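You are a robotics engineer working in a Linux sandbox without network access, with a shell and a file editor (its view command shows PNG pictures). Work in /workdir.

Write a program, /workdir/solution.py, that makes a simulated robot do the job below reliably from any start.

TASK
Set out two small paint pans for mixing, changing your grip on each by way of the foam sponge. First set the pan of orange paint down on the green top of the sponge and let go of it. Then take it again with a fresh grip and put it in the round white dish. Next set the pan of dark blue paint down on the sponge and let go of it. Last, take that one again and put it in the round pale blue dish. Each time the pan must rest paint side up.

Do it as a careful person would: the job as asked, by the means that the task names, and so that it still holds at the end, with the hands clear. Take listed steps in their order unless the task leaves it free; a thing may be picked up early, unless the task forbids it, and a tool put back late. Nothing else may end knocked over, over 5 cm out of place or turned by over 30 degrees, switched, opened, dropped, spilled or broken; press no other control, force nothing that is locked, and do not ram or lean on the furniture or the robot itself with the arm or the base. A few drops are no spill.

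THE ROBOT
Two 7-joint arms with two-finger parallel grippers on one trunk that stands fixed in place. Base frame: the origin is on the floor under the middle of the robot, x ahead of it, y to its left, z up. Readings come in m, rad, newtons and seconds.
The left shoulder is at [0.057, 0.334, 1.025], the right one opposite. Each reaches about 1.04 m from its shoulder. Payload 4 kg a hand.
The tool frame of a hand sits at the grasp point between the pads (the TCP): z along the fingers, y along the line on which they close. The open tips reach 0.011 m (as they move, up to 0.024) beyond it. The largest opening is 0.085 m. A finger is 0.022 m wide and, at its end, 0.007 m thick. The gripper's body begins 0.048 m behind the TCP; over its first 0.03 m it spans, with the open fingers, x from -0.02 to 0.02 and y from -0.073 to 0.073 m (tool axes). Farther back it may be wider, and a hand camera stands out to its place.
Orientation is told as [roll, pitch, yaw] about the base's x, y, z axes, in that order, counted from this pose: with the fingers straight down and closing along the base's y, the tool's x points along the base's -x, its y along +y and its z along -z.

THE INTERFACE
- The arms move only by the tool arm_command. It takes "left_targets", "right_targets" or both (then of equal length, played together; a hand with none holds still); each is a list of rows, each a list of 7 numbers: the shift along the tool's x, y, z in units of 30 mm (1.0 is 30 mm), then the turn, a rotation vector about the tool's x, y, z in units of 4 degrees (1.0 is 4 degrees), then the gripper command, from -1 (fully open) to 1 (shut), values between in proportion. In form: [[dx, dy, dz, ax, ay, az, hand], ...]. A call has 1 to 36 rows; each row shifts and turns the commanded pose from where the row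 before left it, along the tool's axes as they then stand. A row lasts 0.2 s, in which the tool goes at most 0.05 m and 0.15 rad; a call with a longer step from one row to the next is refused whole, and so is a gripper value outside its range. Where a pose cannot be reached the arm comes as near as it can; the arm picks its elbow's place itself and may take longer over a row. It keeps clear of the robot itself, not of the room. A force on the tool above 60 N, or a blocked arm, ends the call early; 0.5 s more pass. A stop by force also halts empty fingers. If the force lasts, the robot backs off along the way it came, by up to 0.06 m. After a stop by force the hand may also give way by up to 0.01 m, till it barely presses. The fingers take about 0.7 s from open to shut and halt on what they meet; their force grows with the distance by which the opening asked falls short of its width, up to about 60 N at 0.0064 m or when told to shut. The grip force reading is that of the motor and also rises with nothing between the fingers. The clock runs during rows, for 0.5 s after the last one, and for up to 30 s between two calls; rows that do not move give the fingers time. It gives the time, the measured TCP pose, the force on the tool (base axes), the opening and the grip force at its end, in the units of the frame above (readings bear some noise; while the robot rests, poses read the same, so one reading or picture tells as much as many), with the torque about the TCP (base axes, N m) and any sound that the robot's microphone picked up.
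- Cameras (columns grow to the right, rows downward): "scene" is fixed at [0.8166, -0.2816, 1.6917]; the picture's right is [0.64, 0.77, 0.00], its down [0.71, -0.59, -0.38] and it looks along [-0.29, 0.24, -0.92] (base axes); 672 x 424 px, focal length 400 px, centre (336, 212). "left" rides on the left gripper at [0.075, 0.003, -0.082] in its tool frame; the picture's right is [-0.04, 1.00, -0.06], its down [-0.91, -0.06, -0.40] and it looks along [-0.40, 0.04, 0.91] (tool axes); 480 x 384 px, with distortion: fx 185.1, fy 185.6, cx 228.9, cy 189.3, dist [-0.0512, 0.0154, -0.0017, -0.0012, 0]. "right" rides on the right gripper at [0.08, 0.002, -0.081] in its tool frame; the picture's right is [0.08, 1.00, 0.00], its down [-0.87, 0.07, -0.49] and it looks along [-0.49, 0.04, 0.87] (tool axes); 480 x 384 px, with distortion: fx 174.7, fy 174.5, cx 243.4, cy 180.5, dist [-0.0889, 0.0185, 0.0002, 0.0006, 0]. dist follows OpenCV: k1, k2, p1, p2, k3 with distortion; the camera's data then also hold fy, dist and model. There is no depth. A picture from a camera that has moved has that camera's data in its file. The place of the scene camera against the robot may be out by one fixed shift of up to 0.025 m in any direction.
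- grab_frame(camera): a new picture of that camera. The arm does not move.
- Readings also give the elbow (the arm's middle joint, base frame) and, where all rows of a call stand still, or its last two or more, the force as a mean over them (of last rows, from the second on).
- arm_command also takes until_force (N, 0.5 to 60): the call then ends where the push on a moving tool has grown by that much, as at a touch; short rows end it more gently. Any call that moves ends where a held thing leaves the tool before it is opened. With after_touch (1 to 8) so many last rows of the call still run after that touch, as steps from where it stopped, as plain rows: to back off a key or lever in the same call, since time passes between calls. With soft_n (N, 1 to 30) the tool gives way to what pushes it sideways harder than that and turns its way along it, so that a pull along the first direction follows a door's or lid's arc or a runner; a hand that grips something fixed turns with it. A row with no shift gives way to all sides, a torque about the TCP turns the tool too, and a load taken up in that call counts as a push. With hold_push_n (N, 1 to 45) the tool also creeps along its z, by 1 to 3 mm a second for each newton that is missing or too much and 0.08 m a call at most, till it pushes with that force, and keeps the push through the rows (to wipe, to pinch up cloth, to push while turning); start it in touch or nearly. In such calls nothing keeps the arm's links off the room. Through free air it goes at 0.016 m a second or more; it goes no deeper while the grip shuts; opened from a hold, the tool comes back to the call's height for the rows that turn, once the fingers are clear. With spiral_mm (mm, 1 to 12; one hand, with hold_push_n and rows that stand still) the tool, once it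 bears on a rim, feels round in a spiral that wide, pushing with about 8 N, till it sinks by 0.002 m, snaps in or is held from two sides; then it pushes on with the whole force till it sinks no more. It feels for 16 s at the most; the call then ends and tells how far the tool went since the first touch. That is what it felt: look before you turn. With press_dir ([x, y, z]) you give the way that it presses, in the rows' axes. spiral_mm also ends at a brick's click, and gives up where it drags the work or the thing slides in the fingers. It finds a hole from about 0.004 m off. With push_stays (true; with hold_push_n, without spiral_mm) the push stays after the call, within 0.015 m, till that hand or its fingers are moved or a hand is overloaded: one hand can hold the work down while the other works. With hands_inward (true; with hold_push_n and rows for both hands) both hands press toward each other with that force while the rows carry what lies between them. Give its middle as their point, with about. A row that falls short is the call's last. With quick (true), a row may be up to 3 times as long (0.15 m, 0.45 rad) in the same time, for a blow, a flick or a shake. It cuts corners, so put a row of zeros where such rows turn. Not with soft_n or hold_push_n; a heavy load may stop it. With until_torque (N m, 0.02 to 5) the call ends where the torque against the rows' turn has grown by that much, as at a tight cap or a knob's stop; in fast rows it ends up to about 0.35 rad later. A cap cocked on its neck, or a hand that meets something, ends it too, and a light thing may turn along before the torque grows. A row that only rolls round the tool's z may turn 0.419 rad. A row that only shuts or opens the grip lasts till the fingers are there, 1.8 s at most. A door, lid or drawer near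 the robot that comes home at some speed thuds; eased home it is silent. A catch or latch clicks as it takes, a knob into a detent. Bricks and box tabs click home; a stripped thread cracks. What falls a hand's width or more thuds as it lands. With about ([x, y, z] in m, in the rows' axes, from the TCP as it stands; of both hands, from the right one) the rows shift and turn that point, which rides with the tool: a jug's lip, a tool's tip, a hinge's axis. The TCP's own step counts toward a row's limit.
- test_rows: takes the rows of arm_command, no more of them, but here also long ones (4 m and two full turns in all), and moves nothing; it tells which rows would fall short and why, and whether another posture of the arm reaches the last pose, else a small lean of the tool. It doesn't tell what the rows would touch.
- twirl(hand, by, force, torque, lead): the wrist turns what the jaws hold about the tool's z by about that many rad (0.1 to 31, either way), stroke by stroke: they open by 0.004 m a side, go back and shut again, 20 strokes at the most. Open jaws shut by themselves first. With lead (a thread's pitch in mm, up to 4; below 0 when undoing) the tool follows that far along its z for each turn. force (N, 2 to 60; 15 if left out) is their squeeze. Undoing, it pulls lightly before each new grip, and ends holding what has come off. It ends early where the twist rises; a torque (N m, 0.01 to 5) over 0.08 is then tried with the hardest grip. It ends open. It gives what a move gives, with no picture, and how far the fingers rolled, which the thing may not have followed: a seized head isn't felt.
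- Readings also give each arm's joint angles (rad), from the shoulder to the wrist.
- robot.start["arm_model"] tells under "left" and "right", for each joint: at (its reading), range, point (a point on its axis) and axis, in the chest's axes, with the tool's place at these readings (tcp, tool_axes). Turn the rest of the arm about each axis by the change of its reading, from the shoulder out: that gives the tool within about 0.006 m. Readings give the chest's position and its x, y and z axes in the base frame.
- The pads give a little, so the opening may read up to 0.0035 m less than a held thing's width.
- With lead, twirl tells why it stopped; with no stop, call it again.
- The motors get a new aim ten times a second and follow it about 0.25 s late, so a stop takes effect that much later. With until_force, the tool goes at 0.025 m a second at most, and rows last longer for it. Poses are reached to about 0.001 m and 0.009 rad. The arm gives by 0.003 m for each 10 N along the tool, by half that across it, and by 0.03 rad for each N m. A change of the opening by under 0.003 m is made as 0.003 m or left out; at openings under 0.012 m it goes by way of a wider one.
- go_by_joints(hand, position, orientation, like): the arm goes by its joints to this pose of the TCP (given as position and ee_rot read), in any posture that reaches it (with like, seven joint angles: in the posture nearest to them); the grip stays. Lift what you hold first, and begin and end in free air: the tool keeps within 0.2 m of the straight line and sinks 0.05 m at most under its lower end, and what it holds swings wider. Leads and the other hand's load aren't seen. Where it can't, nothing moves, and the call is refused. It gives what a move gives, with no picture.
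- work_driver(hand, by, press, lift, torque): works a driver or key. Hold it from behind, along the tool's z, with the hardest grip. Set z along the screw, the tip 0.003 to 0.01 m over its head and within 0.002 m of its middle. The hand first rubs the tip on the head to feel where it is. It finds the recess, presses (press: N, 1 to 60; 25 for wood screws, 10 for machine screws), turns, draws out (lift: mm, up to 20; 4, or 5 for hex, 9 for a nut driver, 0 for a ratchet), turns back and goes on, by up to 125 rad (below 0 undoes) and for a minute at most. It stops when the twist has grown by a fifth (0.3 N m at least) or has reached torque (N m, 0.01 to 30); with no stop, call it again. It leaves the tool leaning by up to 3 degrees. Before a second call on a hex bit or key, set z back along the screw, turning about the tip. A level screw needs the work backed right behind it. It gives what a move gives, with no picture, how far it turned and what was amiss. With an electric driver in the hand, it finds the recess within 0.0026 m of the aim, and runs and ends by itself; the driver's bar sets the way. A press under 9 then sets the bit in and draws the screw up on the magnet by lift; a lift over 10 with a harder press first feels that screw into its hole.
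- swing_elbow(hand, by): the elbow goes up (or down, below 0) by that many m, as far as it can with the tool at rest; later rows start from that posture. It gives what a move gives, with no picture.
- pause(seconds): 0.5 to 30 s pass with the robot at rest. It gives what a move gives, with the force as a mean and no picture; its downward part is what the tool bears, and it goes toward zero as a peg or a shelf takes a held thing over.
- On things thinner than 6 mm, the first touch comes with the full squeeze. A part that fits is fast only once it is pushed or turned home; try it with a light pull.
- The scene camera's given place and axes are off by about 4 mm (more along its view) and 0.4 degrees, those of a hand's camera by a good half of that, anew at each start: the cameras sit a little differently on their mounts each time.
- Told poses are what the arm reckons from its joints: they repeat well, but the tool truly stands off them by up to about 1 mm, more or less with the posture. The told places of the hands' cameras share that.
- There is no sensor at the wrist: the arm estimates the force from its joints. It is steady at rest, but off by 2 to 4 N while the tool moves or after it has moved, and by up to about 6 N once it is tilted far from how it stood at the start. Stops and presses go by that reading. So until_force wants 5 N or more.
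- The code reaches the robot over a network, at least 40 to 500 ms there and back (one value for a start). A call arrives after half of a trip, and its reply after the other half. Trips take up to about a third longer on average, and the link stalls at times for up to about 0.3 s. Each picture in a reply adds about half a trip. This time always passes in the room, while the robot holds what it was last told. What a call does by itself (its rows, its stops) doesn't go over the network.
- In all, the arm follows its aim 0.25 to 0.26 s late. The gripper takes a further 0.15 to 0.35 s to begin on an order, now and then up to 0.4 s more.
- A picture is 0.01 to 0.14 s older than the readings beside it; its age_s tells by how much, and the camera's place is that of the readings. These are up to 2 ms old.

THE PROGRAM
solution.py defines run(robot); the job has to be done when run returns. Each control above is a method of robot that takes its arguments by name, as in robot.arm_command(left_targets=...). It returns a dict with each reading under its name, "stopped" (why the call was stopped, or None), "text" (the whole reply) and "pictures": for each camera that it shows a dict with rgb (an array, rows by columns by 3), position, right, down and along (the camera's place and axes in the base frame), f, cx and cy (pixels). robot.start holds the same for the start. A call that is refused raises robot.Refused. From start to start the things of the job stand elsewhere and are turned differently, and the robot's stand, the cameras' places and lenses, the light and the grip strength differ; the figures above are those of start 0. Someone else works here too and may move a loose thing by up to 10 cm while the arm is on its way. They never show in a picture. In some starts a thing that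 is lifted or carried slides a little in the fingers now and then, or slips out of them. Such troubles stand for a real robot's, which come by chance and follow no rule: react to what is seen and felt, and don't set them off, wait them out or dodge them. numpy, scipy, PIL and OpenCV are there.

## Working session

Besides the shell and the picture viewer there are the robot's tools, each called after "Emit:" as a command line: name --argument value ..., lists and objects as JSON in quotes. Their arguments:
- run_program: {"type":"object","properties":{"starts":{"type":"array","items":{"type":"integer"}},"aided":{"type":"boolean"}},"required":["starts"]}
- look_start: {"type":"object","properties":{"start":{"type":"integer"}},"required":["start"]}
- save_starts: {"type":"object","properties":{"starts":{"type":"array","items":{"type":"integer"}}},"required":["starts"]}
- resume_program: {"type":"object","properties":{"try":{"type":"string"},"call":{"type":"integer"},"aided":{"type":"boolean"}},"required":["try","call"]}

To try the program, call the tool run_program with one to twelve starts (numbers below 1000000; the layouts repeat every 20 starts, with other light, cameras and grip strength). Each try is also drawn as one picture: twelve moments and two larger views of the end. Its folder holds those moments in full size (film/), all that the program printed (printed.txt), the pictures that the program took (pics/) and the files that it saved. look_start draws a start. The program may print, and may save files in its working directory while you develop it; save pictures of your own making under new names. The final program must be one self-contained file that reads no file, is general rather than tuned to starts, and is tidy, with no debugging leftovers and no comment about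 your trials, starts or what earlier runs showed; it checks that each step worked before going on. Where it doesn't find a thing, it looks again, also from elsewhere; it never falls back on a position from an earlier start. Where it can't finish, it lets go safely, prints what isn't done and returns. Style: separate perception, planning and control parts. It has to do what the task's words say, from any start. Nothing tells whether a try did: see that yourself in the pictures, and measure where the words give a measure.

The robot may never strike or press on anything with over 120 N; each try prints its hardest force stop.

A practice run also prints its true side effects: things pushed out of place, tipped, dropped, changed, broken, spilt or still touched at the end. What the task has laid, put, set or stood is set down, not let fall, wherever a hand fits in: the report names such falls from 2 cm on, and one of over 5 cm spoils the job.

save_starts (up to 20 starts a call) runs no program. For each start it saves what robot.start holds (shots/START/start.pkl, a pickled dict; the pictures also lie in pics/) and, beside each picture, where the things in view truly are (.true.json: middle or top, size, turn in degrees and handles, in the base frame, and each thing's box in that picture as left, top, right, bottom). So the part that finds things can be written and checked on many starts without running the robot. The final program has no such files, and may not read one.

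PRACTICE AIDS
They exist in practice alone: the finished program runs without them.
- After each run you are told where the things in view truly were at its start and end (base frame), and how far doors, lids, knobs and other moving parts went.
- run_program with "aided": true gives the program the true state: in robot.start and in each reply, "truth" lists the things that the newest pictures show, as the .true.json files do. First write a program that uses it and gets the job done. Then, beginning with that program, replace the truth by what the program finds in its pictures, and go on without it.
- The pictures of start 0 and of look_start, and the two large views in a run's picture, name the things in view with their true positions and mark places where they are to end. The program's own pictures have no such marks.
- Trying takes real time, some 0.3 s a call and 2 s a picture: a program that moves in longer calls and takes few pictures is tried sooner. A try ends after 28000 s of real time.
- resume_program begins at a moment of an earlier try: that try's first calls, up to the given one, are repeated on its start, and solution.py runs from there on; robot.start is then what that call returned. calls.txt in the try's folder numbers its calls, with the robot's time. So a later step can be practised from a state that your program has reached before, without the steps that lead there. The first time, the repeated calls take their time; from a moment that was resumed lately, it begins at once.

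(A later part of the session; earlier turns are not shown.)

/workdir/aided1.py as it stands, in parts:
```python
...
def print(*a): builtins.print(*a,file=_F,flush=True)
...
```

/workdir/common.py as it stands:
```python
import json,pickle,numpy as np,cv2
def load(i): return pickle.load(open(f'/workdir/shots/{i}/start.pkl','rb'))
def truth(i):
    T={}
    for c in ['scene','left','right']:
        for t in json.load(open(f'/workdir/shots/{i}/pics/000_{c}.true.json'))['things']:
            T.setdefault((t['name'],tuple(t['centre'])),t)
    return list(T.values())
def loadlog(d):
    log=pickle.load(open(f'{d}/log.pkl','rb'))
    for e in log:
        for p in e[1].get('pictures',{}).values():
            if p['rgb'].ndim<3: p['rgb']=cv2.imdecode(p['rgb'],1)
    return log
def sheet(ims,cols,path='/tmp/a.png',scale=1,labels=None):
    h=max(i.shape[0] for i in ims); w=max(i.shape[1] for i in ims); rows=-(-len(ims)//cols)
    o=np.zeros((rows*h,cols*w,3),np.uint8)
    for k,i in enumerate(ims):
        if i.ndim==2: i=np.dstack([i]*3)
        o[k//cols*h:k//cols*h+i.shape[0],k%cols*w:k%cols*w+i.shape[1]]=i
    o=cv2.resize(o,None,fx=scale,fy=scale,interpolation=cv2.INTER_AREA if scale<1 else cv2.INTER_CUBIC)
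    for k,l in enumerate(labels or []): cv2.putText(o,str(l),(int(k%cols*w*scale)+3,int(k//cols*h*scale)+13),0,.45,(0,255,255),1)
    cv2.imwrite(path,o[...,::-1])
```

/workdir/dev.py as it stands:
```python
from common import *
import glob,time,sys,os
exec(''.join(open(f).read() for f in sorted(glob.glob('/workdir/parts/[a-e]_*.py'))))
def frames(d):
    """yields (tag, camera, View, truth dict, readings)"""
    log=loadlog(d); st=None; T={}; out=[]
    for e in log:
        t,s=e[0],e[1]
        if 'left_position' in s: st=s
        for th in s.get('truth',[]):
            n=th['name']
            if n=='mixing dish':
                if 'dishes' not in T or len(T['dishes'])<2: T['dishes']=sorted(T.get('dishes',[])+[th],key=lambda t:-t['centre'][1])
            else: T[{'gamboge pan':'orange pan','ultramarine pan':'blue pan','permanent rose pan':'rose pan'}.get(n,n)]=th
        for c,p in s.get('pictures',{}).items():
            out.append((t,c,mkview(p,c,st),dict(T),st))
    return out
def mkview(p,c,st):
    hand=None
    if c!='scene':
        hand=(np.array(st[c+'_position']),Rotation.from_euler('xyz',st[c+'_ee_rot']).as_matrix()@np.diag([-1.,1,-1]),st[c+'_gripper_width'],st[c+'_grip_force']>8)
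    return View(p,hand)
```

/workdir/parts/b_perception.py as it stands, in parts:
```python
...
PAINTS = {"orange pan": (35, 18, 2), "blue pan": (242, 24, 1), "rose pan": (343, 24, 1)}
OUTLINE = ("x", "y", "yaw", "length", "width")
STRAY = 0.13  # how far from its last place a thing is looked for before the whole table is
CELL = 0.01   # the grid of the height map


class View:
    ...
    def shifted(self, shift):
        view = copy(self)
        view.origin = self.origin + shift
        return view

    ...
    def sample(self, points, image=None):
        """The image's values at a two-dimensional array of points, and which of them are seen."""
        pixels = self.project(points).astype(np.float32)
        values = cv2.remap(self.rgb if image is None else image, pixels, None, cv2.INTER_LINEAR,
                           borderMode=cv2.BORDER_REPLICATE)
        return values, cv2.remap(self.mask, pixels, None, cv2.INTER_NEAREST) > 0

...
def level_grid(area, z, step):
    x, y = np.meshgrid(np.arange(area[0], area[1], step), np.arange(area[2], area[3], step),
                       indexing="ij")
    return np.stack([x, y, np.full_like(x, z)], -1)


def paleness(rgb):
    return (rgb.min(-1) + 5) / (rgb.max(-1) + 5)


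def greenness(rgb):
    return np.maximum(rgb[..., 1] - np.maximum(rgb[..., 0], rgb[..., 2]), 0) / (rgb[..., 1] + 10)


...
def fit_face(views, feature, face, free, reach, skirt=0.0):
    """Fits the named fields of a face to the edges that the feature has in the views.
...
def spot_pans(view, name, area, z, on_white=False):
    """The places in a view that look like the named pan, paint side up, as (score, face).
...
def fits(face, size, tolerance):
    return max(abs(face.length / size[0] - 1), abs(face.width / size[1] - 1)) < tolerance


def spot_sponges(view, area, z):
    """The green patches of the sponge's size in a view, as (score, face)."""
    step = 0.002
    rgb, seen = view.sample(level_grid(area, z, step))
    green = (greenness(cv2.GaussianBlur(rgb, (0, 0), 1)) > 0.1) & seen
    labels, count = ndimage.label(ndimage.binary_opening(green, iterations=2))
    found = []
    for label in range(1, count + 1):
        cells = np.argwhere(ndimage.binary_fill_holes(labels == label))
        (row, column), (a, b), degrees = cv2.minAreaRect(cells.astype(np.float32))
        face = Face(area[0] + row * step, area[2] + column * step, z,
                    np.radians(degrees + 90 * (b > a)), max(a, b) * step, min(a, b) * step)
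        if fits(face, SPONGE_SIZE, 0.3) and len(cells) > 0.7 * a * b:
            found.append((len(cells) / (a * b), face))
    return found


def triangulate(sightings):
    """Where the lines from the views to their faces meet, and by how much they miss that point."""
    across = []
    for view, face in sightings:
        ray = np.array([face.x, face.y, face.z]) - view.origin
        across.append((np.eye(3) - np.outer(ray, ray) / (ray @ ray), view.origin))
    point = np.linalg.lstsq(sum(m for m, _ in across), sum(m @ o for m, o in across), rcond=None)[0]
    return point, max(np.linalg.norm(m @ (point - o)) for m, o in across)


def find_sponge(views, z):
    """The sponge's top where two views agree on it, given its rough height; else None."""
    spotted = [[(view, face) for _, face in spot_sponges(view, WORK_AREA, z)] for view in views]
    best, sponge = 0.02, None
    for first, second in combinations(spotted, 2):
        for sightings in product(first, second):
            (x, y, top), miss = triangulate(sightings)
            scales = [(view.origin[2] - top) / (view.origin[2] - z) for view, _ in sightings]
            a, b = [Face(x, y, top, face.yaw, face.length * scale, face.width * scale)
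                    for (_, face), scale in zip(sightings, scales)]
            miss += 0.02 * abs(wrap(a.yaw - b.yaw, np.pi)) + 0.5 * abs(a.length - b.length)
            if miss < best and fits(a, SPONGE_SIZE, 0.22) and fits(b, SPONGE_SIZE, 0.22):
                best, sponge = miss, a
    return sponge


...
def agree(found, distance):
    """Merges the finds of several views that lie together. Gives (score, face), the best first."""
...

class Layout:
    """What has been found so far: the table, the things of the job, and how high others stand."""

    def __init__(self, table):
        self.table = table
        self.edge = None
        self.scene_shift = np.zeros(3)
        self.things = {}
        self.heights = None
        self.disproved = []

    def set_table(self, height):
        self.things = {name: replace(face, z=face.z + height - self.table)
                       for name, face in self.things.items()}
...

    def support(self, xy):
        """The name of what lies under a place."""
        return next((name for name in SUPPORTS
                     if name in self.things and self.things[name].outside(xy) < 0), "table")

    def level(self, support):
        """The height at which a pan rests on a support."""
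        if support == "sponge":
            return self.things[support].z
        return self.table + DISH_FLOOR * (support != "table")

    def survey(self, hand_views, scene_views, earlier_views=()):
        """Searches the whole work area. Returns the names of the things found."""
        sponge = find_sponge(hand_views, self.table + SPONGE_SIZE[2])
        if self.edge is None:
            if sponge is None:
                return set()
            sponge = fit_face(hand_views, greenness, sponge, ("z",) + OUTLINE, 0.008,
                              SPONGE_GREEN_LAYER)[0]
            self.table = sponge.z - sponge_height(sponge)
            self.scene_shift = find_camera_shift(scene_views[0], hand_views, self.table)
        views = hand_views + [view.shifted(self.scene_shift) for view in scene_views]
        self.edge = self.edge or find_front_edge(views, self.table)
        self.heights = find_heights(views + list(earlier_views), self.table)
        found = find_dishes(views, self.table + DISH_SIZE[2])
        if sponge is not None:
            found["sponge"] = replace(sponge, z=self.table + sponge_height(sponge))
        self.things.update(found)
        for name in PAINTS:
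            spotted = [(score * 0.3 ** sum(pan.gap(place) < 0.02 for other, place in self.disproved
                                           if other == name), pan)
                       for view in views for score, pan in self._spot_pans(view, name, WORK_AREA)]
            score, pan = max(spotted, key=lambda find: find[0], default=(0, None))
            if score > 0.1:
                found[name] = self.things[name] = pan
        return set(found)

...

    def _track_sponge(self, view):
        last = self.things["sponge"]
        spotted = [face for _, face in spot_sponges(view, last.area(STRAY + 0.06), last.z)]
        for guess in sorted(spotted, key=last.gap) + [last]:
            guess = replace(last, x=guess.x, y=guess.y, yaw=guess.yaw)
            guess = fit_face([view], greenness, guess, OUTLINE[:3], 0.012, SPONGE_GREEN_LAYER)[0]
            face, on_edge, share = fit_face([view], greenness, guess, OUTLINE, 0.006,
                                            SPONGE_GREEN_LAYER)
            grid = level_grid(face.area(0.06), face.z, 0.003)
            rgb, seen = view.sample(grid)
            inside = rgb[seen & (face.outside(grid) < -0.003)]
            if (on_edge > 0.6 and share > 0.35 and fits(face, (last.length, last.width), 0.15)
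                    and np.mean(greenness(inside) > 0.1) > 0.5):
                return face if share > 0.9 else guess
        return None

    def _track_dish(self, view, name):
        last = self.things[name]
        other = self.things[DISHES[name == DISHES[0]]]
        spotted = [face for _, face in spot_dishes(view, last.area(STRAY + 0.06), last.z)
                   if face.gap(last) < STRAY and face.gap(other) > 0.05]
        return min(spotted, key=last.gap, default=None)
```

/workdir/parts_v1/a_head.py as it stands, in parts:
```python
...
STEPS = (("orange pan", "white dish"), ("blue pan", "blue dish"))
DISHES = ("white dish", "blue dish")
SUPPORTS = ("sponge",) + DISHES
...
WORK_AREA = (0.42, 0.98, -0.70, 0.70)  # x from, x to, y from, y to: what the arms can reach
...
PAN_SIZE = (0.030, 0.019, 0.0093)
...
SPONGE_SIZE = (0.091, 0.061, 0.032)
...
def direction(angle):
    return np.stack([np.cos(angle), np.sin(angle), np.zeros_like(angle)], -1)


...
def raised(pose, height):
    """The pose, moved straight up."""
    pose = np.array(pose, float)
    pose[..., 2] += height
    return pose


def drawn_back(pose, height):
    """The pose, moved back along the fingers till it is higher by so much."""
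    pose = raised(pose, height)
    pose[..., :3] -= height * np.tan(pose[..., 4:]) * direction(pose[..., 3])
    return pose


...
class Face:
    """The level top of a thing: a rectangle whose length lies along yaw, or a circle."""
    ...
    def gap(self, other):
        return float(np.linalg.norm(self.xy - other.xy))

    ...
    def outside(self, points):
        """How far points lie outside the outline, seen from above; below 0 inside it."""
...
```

View /tmp/a.png

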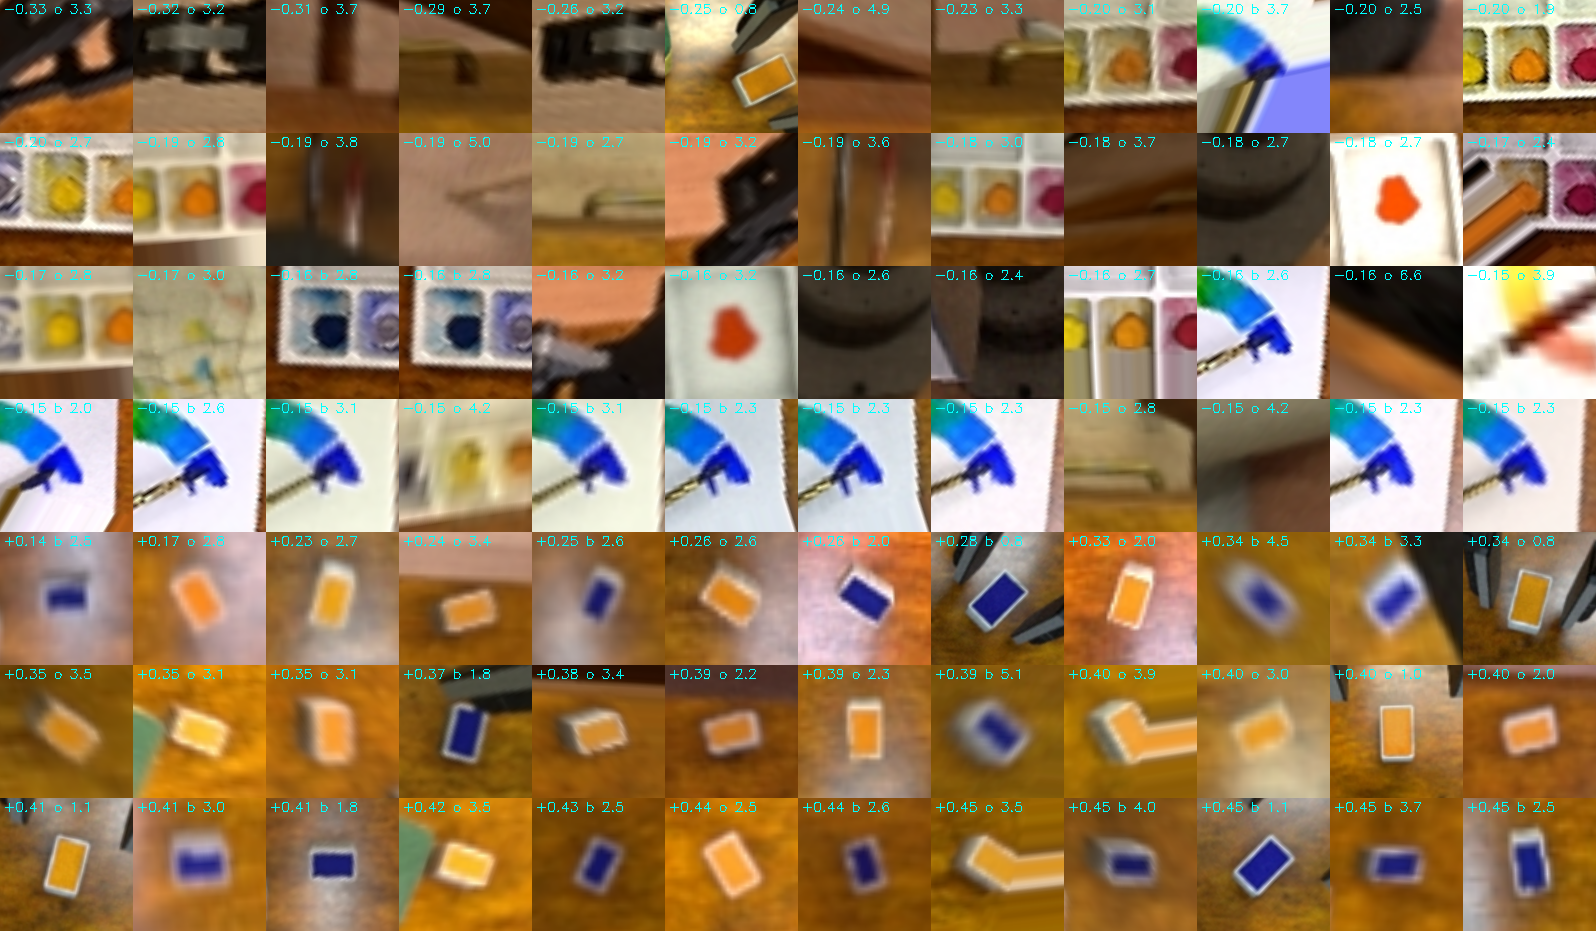

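```bash
cd /workdir && python3 - <<'E'
import re
def edit(path, pairs):
    s=open(path).read()
    for a,b in pairs:
        assert s.count(a)==1,(s.count(a),a)
        s=s.replace(a,b)
    open(path,'w').write(s)
def between(path,a,b,new):
    s=open(path).read(); i=s.index(a); j=s.index(b,i) if b else len(s)
    open(path,'w').write(s[:i]+new+s[j:])
open('ed.py','w').write('''
def edit(path, pairs):
    path='/workdir/parts/'+path; s=open(path).read()
    for a,b in pairs:
        assert s.count(a)==1,(s.count(a),a)
        s=s.replace(a,b)
    open(path,'w').write(s)
def between(path,a,b,new):
    path='/workdir/parts/'+path; s=open(path).read(); i=s.index(a); j=s.index(b,i) if b else len(s)
    open(path,'w').write(s[:i]+new+s[j:])
''')
edit('parts/a_head.py',[
('''    """The pose, moved back along the fingers till it is higher by so much."""
    pose = raised(pose, height)
    pose[..., :3] -= height * np.tan(pose[..., 4:]) * direction(pose[..., 3])''',
'''    """The pose, moved up by so much and, as far as it leans, back toward the wrist."""
    pose = raised(pose, height)
    pose[..., :3] -= height * np.sin(pose[..., 4:]) * direction(pose[..., 3])'''),
])
P='parts/b_perception.py'
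between(P,'def spot_sponges','def triangulate','''def patches(mask, area, z, step):
    """The connected parts of a mask on a level grid, as (share filled, enclosing rectangle)."""
    labels = ndimage.label(ndimage.binary_fill_holes(mask))[0]
    for label, window in enumerate(ndimage.find_objects(labels), 1):
        cells = np.argwhere(labels[window] == label) + [part.start for part in window]
        (row, column), (a, b), degrees = cv2.minAreaRect(cells.astype(np.float32))
        yield len(cells) / (a * b + 1), Face(
            area[0] + row * step, area[2] + column * step, z, np.radians(degrees + 90 * (b > a)),
            max(a, b) * step, min(a, b) * step)


def spot_tipped_pans(view, area, z):
    """The small white rectangles in a view, as (score, face)."""
    step = 0.001
    rgb, seen = view.sample(level_grid(area, z, step))
    white = whiteness(rgb)
    ground = ndimage.grey_opening(cv2.GaussianBlur(white, (0, 0), 2), 35)
    found = []
    for ratio in (1.15, 1.6, 2.5):
        for _, face in patches((white > ratio * (ground + 20)) & seen, area, z, step):
            if 0.015 < face.length < 0.046 and 0.006 < face.width < 0.034:
                face, on_edge, share = fit_face([view], whiteness, face, OUTLINE, 0.004)
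                near = level_grid(face.area(0.03), z, step)
                colours, beside = view.sample(near)[0], face.outside(near)
                if on_edge > 0.7 and share > 0.7 and face.length > 0.015 and face.width > 0.006:
                    inside = colours[beside < 0]
                    top = inside[np.argsort(whiteness(inside))[-len(inside) // 10:]].mean(0)
                    around = np.median(whiteness(colours[np.abs(beside - 0.006) < 0.003]))
                    if paleness(top) > 0.65:
                        found.append((on_edge * (1 - (around + 20) / (whiteness(top) + 20)), face))
    return found


def size_up_pan(view, face, level):
    """A tipped pan's top as seen from straight above, put at the height that goes with its size."""
    def at_height(length, width, height):
        scale = (view.origin[2] - level - height) / (view.origin[2] - face.z)
        x, y = view.origin[:2] + scale * (face.xy - view.origin[:2])
        top = Face(x, y, level + height, face.yaw, scale * face.length, scale * face.width)
        return abs(top.length - length) + abs(top.width - width), top

    length, width, height = PAN_SIZE
    return min(at_height(length, width, height), at_height(length, height, width),
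               at_height(width, height, length), key=lambda option: option[0])[1]


def paint_share(view, pan, side=None):
    """How much paint a view shows on a tipped pan's top, or on its wall toward a heading."""
    along, across = np.mgrid[-0.3:0.3:9j, -0.3:0.3:9j][..., None]
    points = [pan.x, pan.y, pan.z] + along * pan.length * direction(pan.yaw)
    if side is None:
        points += across * pan.width * direction(pan.yaw + np.pi / 2)
    else:
        points += pan.width / 2 * direction(side) + (across - 0.5) * [0, 0, PAN_SIZE[1]]
    return float(np.clip(1.5 - 2 * paleness(view.sample(points)[0]), 0, 1).mean())


def spot_sponges(view, area, z):
    """The green patches of the sponge's size in a view."""
    step = 0.002
    rgb, seen = view.sample(level_grid(area, z, step))
    green = (greenness(cv2.GaussianBlur(rgb, (0, 0), 1)) > 0.1) & seen
    return [face for filled, face in patches(ndimage.binary_opening(green, iterations=2), area, z,
                                             step) if filled > 0.7 and fits(face, SPONGE_SIZE, 0.3)]


''')
edit(P,[
("def greenness(rgb):","def whiteness(rgb):\n    return rgb.min(-1)\n\n\ndef greenness(rgb):"),
("for _, face in spot_sponges(view, WORK_AREA, z)]","for face in spot_sponges(view, WORK_AREA, z)]"),
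("spotted = [face for _, face in spot_sponges(view, last.area(STRAY + 0.06), last.z)]","spotted = spot_sponges(view, last.area(STRAY + 0.06), last.z)"),
("\n\n\n\n\nclass Layout","\n\n\nclass Layout"),
("        self.things = {}\n        self.heights = None\n","        self.things = {}\n        self.tipped = set()\n        self.heights = None\n"),
("CELL = 0.01   # the grid of the height map\n","CELL = 0.01   # the grid of the height map\nSURE = 0.22   # the score from which a find counts as a pan with its paint side up\n"),
('''    def support(self, xy):
''','''    def inland(self, points):
        """How far points lie behind the table's front edge."""
        return points[..., 0] - self.edge[0] - self.edge[1] * points[..., 1]

    def support(self, xy):
'''),
])
between(P,"        for name in PAINTS:\n            spotted = [(score * 0.3","    def _track_sponge",'''        pans = [name for name in PAINTS if self._find_pan(views, name, WORK_AREA, SURE)]
        pans += [name for name, _ in STEPS if name not in pans
                 and (self._find_tipped_pan(views, name, WORK_AREA)
                      or self._find_pan(views, name, WORK_AREA, SURE / 2))]
        return set(found) | set(pans)

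    def track(self, view, name):
        """Looks for a thing at and around its last place. Returns whether it was seen."""
        if name in PAINTS:
            area = self.things[name].area(STRAY + 0.02)
            return self._find_pan([view], name, area, SURE) or self._find_tipped_pan([view], name,
                                                                                     area)
        face = self._track_sponge(view) if name == "sponge" else self._track_dish(view, name)
        self.things[name] = face or self.things[name]
        return face is not None

    def disprove(self, name):
        """Notes that a pan is not at its supposed place, so that finds there count for less."""
        self.disproved.append((name, self.things[name]))

    def _on_supports(self, spot, views, area):
        """What a spotting function finds at a pan's height on the table and on each support."""
        for support in ["table"] + [name for name in SUPPORTS if name in self.things]:
            region = area if support == "table" else self.things[support].area(0.06)
            for view in views:
                for score, pan in spot(view, region, self.level(support) + PAN_SIZE[2], support):
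                    if self.support(pan.xy) == support and self.inland(pan.xy) > -0.01:
                        yield score, pan

    def _choose(self, name, finds, least):
        """Takes the best find for the named pan, if it is good enough. Returns whether it was."""
        def rating(find):
            score, pan = find
            doubts = sum(pan.gap(place) < 0.02 for other, place in self.disproved if other == name)
            expected = name in self.things and pan.gap(self.things[name]) < 0.02
            return score * 0.4 ** doubts + 0.3 * (expected and not doubts)

        best = max(finds, key=rating, default=None)
        if best is None or rating(best) < least:
            return False
        self.things[name] = best[1]
        return True

    def _find_pan(self, views, name, area, least):
        def spot(view, region, z, support):
            return spot_pans(view, name, region, z, on_white=support in DISHES)

        found = self._choose(name, self._on_supports(spot, views, area), least)
        self.tipped -= {name} if found else set()
        return found

    def _find_tipped_pan(self, views, name, area):
        def spot(view, region, z, _):
            return [(score, pan) for score, pan in spot_tipped_pans(view, region, z)
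                    if all(pan.gap(face) > 0.018 for other, face in self.things.items()
                           if other in PAINTS and other != name)]

        found = self._choose(name, self._on_supports(spot, views, area), 0.15)
        self.tipped |= {name} if found else set()
        return found

''')
E
cat > t11.py <<'E'
from dev import *
from multiprocessing import Pool
cv2.setNumThreads(1)
def one(d):
    out=[]
    try: log=loadlog(d)
    except Exception: return out
    T={}
    for e in log:
        tag,s=e[:2]
        if 'left_position' in s: st=s
        for t in s.get('truth',[]):
            if 'pan' in t['name']: T[t['name']]=t
        if len(e)<3 or e[2]['edge'] is None: continue
        c=tag.split()[-1]; v=mkview(s['pictures'][c],c,st)
        if c=='scene': v=v.shifted(e[2]['shift'])
        L=Layout(e[2]['table']); L.edge=e[2]['edge']; L.things={n:Face(**f) for n,f in e[2]['things'].items()}
        fs=agree([(s_,f) for s_,f in L._on_supports(lambda v,r,z,su:spot_tipped_pans(v,r,z),[v],WORK_AREA)],1e-9)
        fs=[(s_,f) for s_,f in fs if not any(o>s_ and f.gap(g)<.01 for o,g in fs)]
        for s_,f in fs:
            near=[t for t in T.values() if np.hypot(f.x-t['centre'][0],f.y-t['centre'][1])<.018]
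            if near and near[0]['tilt']<20 or any(f.gap(g)<.018 for n,g in L.things.items() if n=='rose pan') or max(st['left_grip_force'],st['right_grip_force'])>6: continue
            out.append((bool(near),s_,d[-2:]+c[0],v.sample(level_grid(f.area(.04),f.z,.0007))[0][:114,:114].astype(np.uint8)))
    return out
if __name__=='__main__':
    R=sum(Pool(2).map(one,sorted(sum([glob.glob(f'runs/{a}*') for a in sys.argv[1:]],[])),1),[])
    bad=sorted([r for r in R if not r[0]],key=lambda r:-r[1]); good=sorted([r for r in R if r[0]],key=lambda r:r[1])
    print(len(bad),len(good)); L=bad[:48]+good[:24]
    sheet([r[3] for r in L],12,labels=['%s%.2f %s'%('+' if r[0] else '-',r[1],r[2]) for r in L])
E
time python3 t11.py 008 009
```

```text
915 56
real	1m53.387s
user	3m17.061s
sys	0m8.847s
```

View /tmp/a.png

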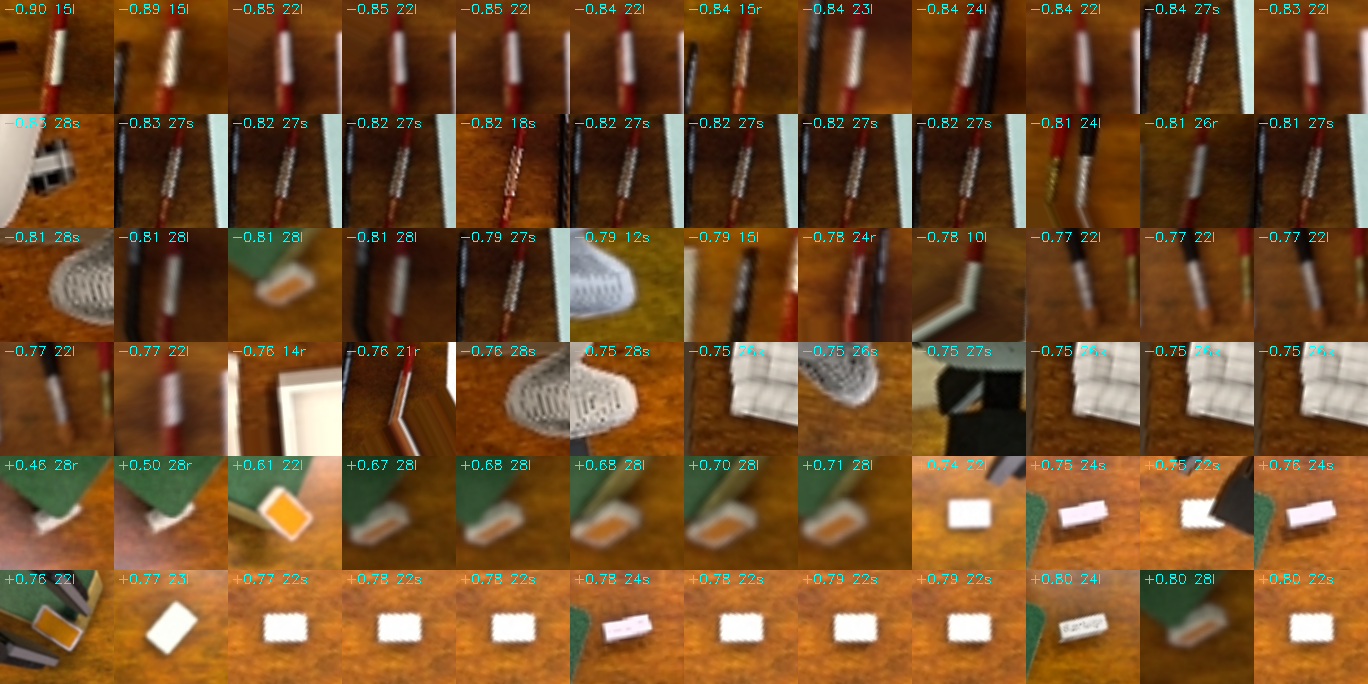

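```bash
cd /workdir && ls && wc -l parts/* && sed -n '/^class Layout/,$p' parts/b_perception.py
```

```text
aided1.py
build.sh
common.py
dev.py
devfault.py
devfoot.py
dump.py
ed.py
explore0.py
kin.py
parts
parts_v1
pics
runs
shots
slips.py
solution.py
start0
stats.py
summ.py
t1.py
t10.py
t11.py
t2.py
t3.py
t4.py
t5.py
t6.py
t7.py
t8.py
t9.py
  134 parts/a_head.py
  579 parts/b_perception.py
  185 parts/c_planning.py
  128 parts/d_control.py
  222 parts/e_job.py
 1248 total
class Layout:
    """What has been found so far: the table, the things of the job, and how high others stand."""

    def __init__(self, table):
        self.table = table
        self.edge = None
        self.scene_shift = np.zeros(3)
        self.things = {}
        self.tipped = set()
        self.heights = None
        self.disproved = []

    def set_table(self, height):
        self.things = {name: replace(face, z=face.z + height - self.table)
                       for name, face in self.things.items()}
        self.table = height

    def inland(self, points):
        """How far points lie behind the table's front edge."""
        return points[..., 0] - self.edge[0] - self.edge[1] * points[..., 1]

    def support(self, xy):
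        """The name of what lies under a place."""
        return next((name for name in SUPPORTS
                     if name in self.things and self.things[name].outside(xy) < 0), "table")

    def level(self, support):
        """The height at which a pan rests on a support."""
        if support == "sponge":
            return self.things[support].z
        return self.table + DISH_FLOOR * (support != "table")

    def survey(self, hand_views, scene_views, earlier_views=()):
        """Searches the whole work area. Returns the names of the things found."""
        sponge = find_sponge(hand_views, self.table + SPONGE_SIZE[2])
        if self.edge is None:
            if sponge is None:
                return set()
            sponge = fit_face(hand_views, greenness, sponge, ("z",) + OUTLINE, 0.008,
                              SPONGE_GREEN_LAYER)[0]
            self.table = sponge.z - sponge_height(sponge)
            self.scene_shift = find_camera_shift(scene_views[0], hand_views, self.table)
        views = hand_views + [view.shifted(self.scene_shift) for view in scene_views]
        self.edge = self.edge or find_front_edge(views, self.table)
        self.heights = find_heights(views + list(earlier_views), self.table)
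        found = find_dishes(views, self.table + DISH_SIZE[2])
        if sponge is not None:
            found["sponge"] = replace(sponge, z=self.table + sponge_height(sponge))
        self.things.update(found)
        pans = [name for name in PAINTS if self._find_pan(views, name, WORK_AREA, SURE)]
        pans += [name for name, _ in STEPS if name not in pans
                 and (self._find_tipped_pan(views, name, WORK_AREA)
                      or self._find_pan(views, name, WORK_AREA, SURE / 2))]
        return set(found) | set(pans)

    def track(self, view, name):
        """Looks for a thing at and around its last place. Returns whether it was seen."""
        if name in PAINTS:
            area = self.things[name].area(STRAY + 0.02)
            return self._find_pan([view], name, area, SURE) or self._find_tipped_pan([view], name,
                                                                                     area)
        face = self._track_sponge(view) if name == "sponge" else self._track_dish(view, name)
        self.things[name] = face or self.things[name]
        return face is not None

    def disprove(self, name):
        """Notes that a pan is not at its supposed place, so that finds there count for less."""
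        self.disproved.append((name, self.things[name]))

    def _on_supports(self, spot, views, area):
        """What a spotting function finds at a pan's height on the table and on each support."""
        for support in ["table"] + [name for name in SUPPORTS if name in self.things]:
            region = area if support == "table" else self.things[support].area(0.06)
            for view in views:
                for score, pan in spot(view, region, self.level(support) + PAN_SIZE[2], support):
                    if self.support(pan.xy) == support and self.inland(pan.xy) > -0.01:
                        yield score, pan

    def _choose(self, name, finds, least):
        """Takes the best find for the named pan, if it is good enough. Returns whether it was."""
        def rating(find):
            score, pan = find
            doubts = sum(pan.gap(place) < 0.02 for other, place in self.disproved if other == name)
            expected = name in self.things and pan.gap(self.things[name]) < 0.02
            return score * 0.4 ** doubts + 0.3 * (expected and not doubts)

        best = max(finds, key=rating, default=None)
        if best is None or rating(best) < least:
            return False
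        self.things[name] = best[1]
        return True

    def _find_pan(self, views, name, area, least):
        def spot(view, region, z, support):
            return spot_pans(view, name, region, z, on_white=support in DISHES)

        found = self._choose(name, self._on_supports(spot, views, area), least)
        self.tipped -= {name} if found else set()
        return found

    def _find_tipped_pan(self, views, name, area):
        def spot(view, region, z, _):
            return [(score, pan) for score, pan in spot_tipped_pans(view, region, z)
                    if all(pan.gap(face) > 0.018 for other, face in self.things.items()
                           if other in PAINTS and other != name)]

        found = self._choose(name, self._on_supports(spot, views, area), 0.15)
        self.tipped |= {name} if found else set()
        return found

    def _track_sponge(self, view):
        last = self.things["sponge"]
        spotted = spot_sponges(view, last.area(STRAY + 0.06), last.z)
        for guess in sorted(spotted, key=last.gap) + [last]:
            guess = replace(last, x=guess.x, y=guess.y, yaw=guess.yaw)
            guess = fit_face([view], greenness, guess, OUTLINE[:3], 0.012, SPONGE_GREEN_LAYER)[0]
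            face, on_edge, share = fit_face([view], greenness, guess, OUTLINE, 0.006,
                                            SPONGE_GREEN_LAYER)
            grid = level_grid(face.area(0.06), face.z, 0.003)
            rgb, seen = view.sample(grid)
            inside = rgb[seen & (face.outside(grid) < -0.003)]
            if (on_edge > 0.6 and share > 0.35 and fits(face, (last.length, last.width), 0.15)
                    and np.mean(greenness(inside) > 0.1) > 0.5):
                return face if share > 0.9 else guess
        return None

    def _track_dish(self, view, name):
        last = self.things[name]
        other = self.things[DISHES[name == DISHES[0]]]
        spotted = [face for _, face in spot_dishes(view, last.area(STRAY + 0.06), last.z)
                   if face.gap(last) < STRAY and face.gap(other) > 0.05]
        return min(spotted, key=last.gap, default=None)
```

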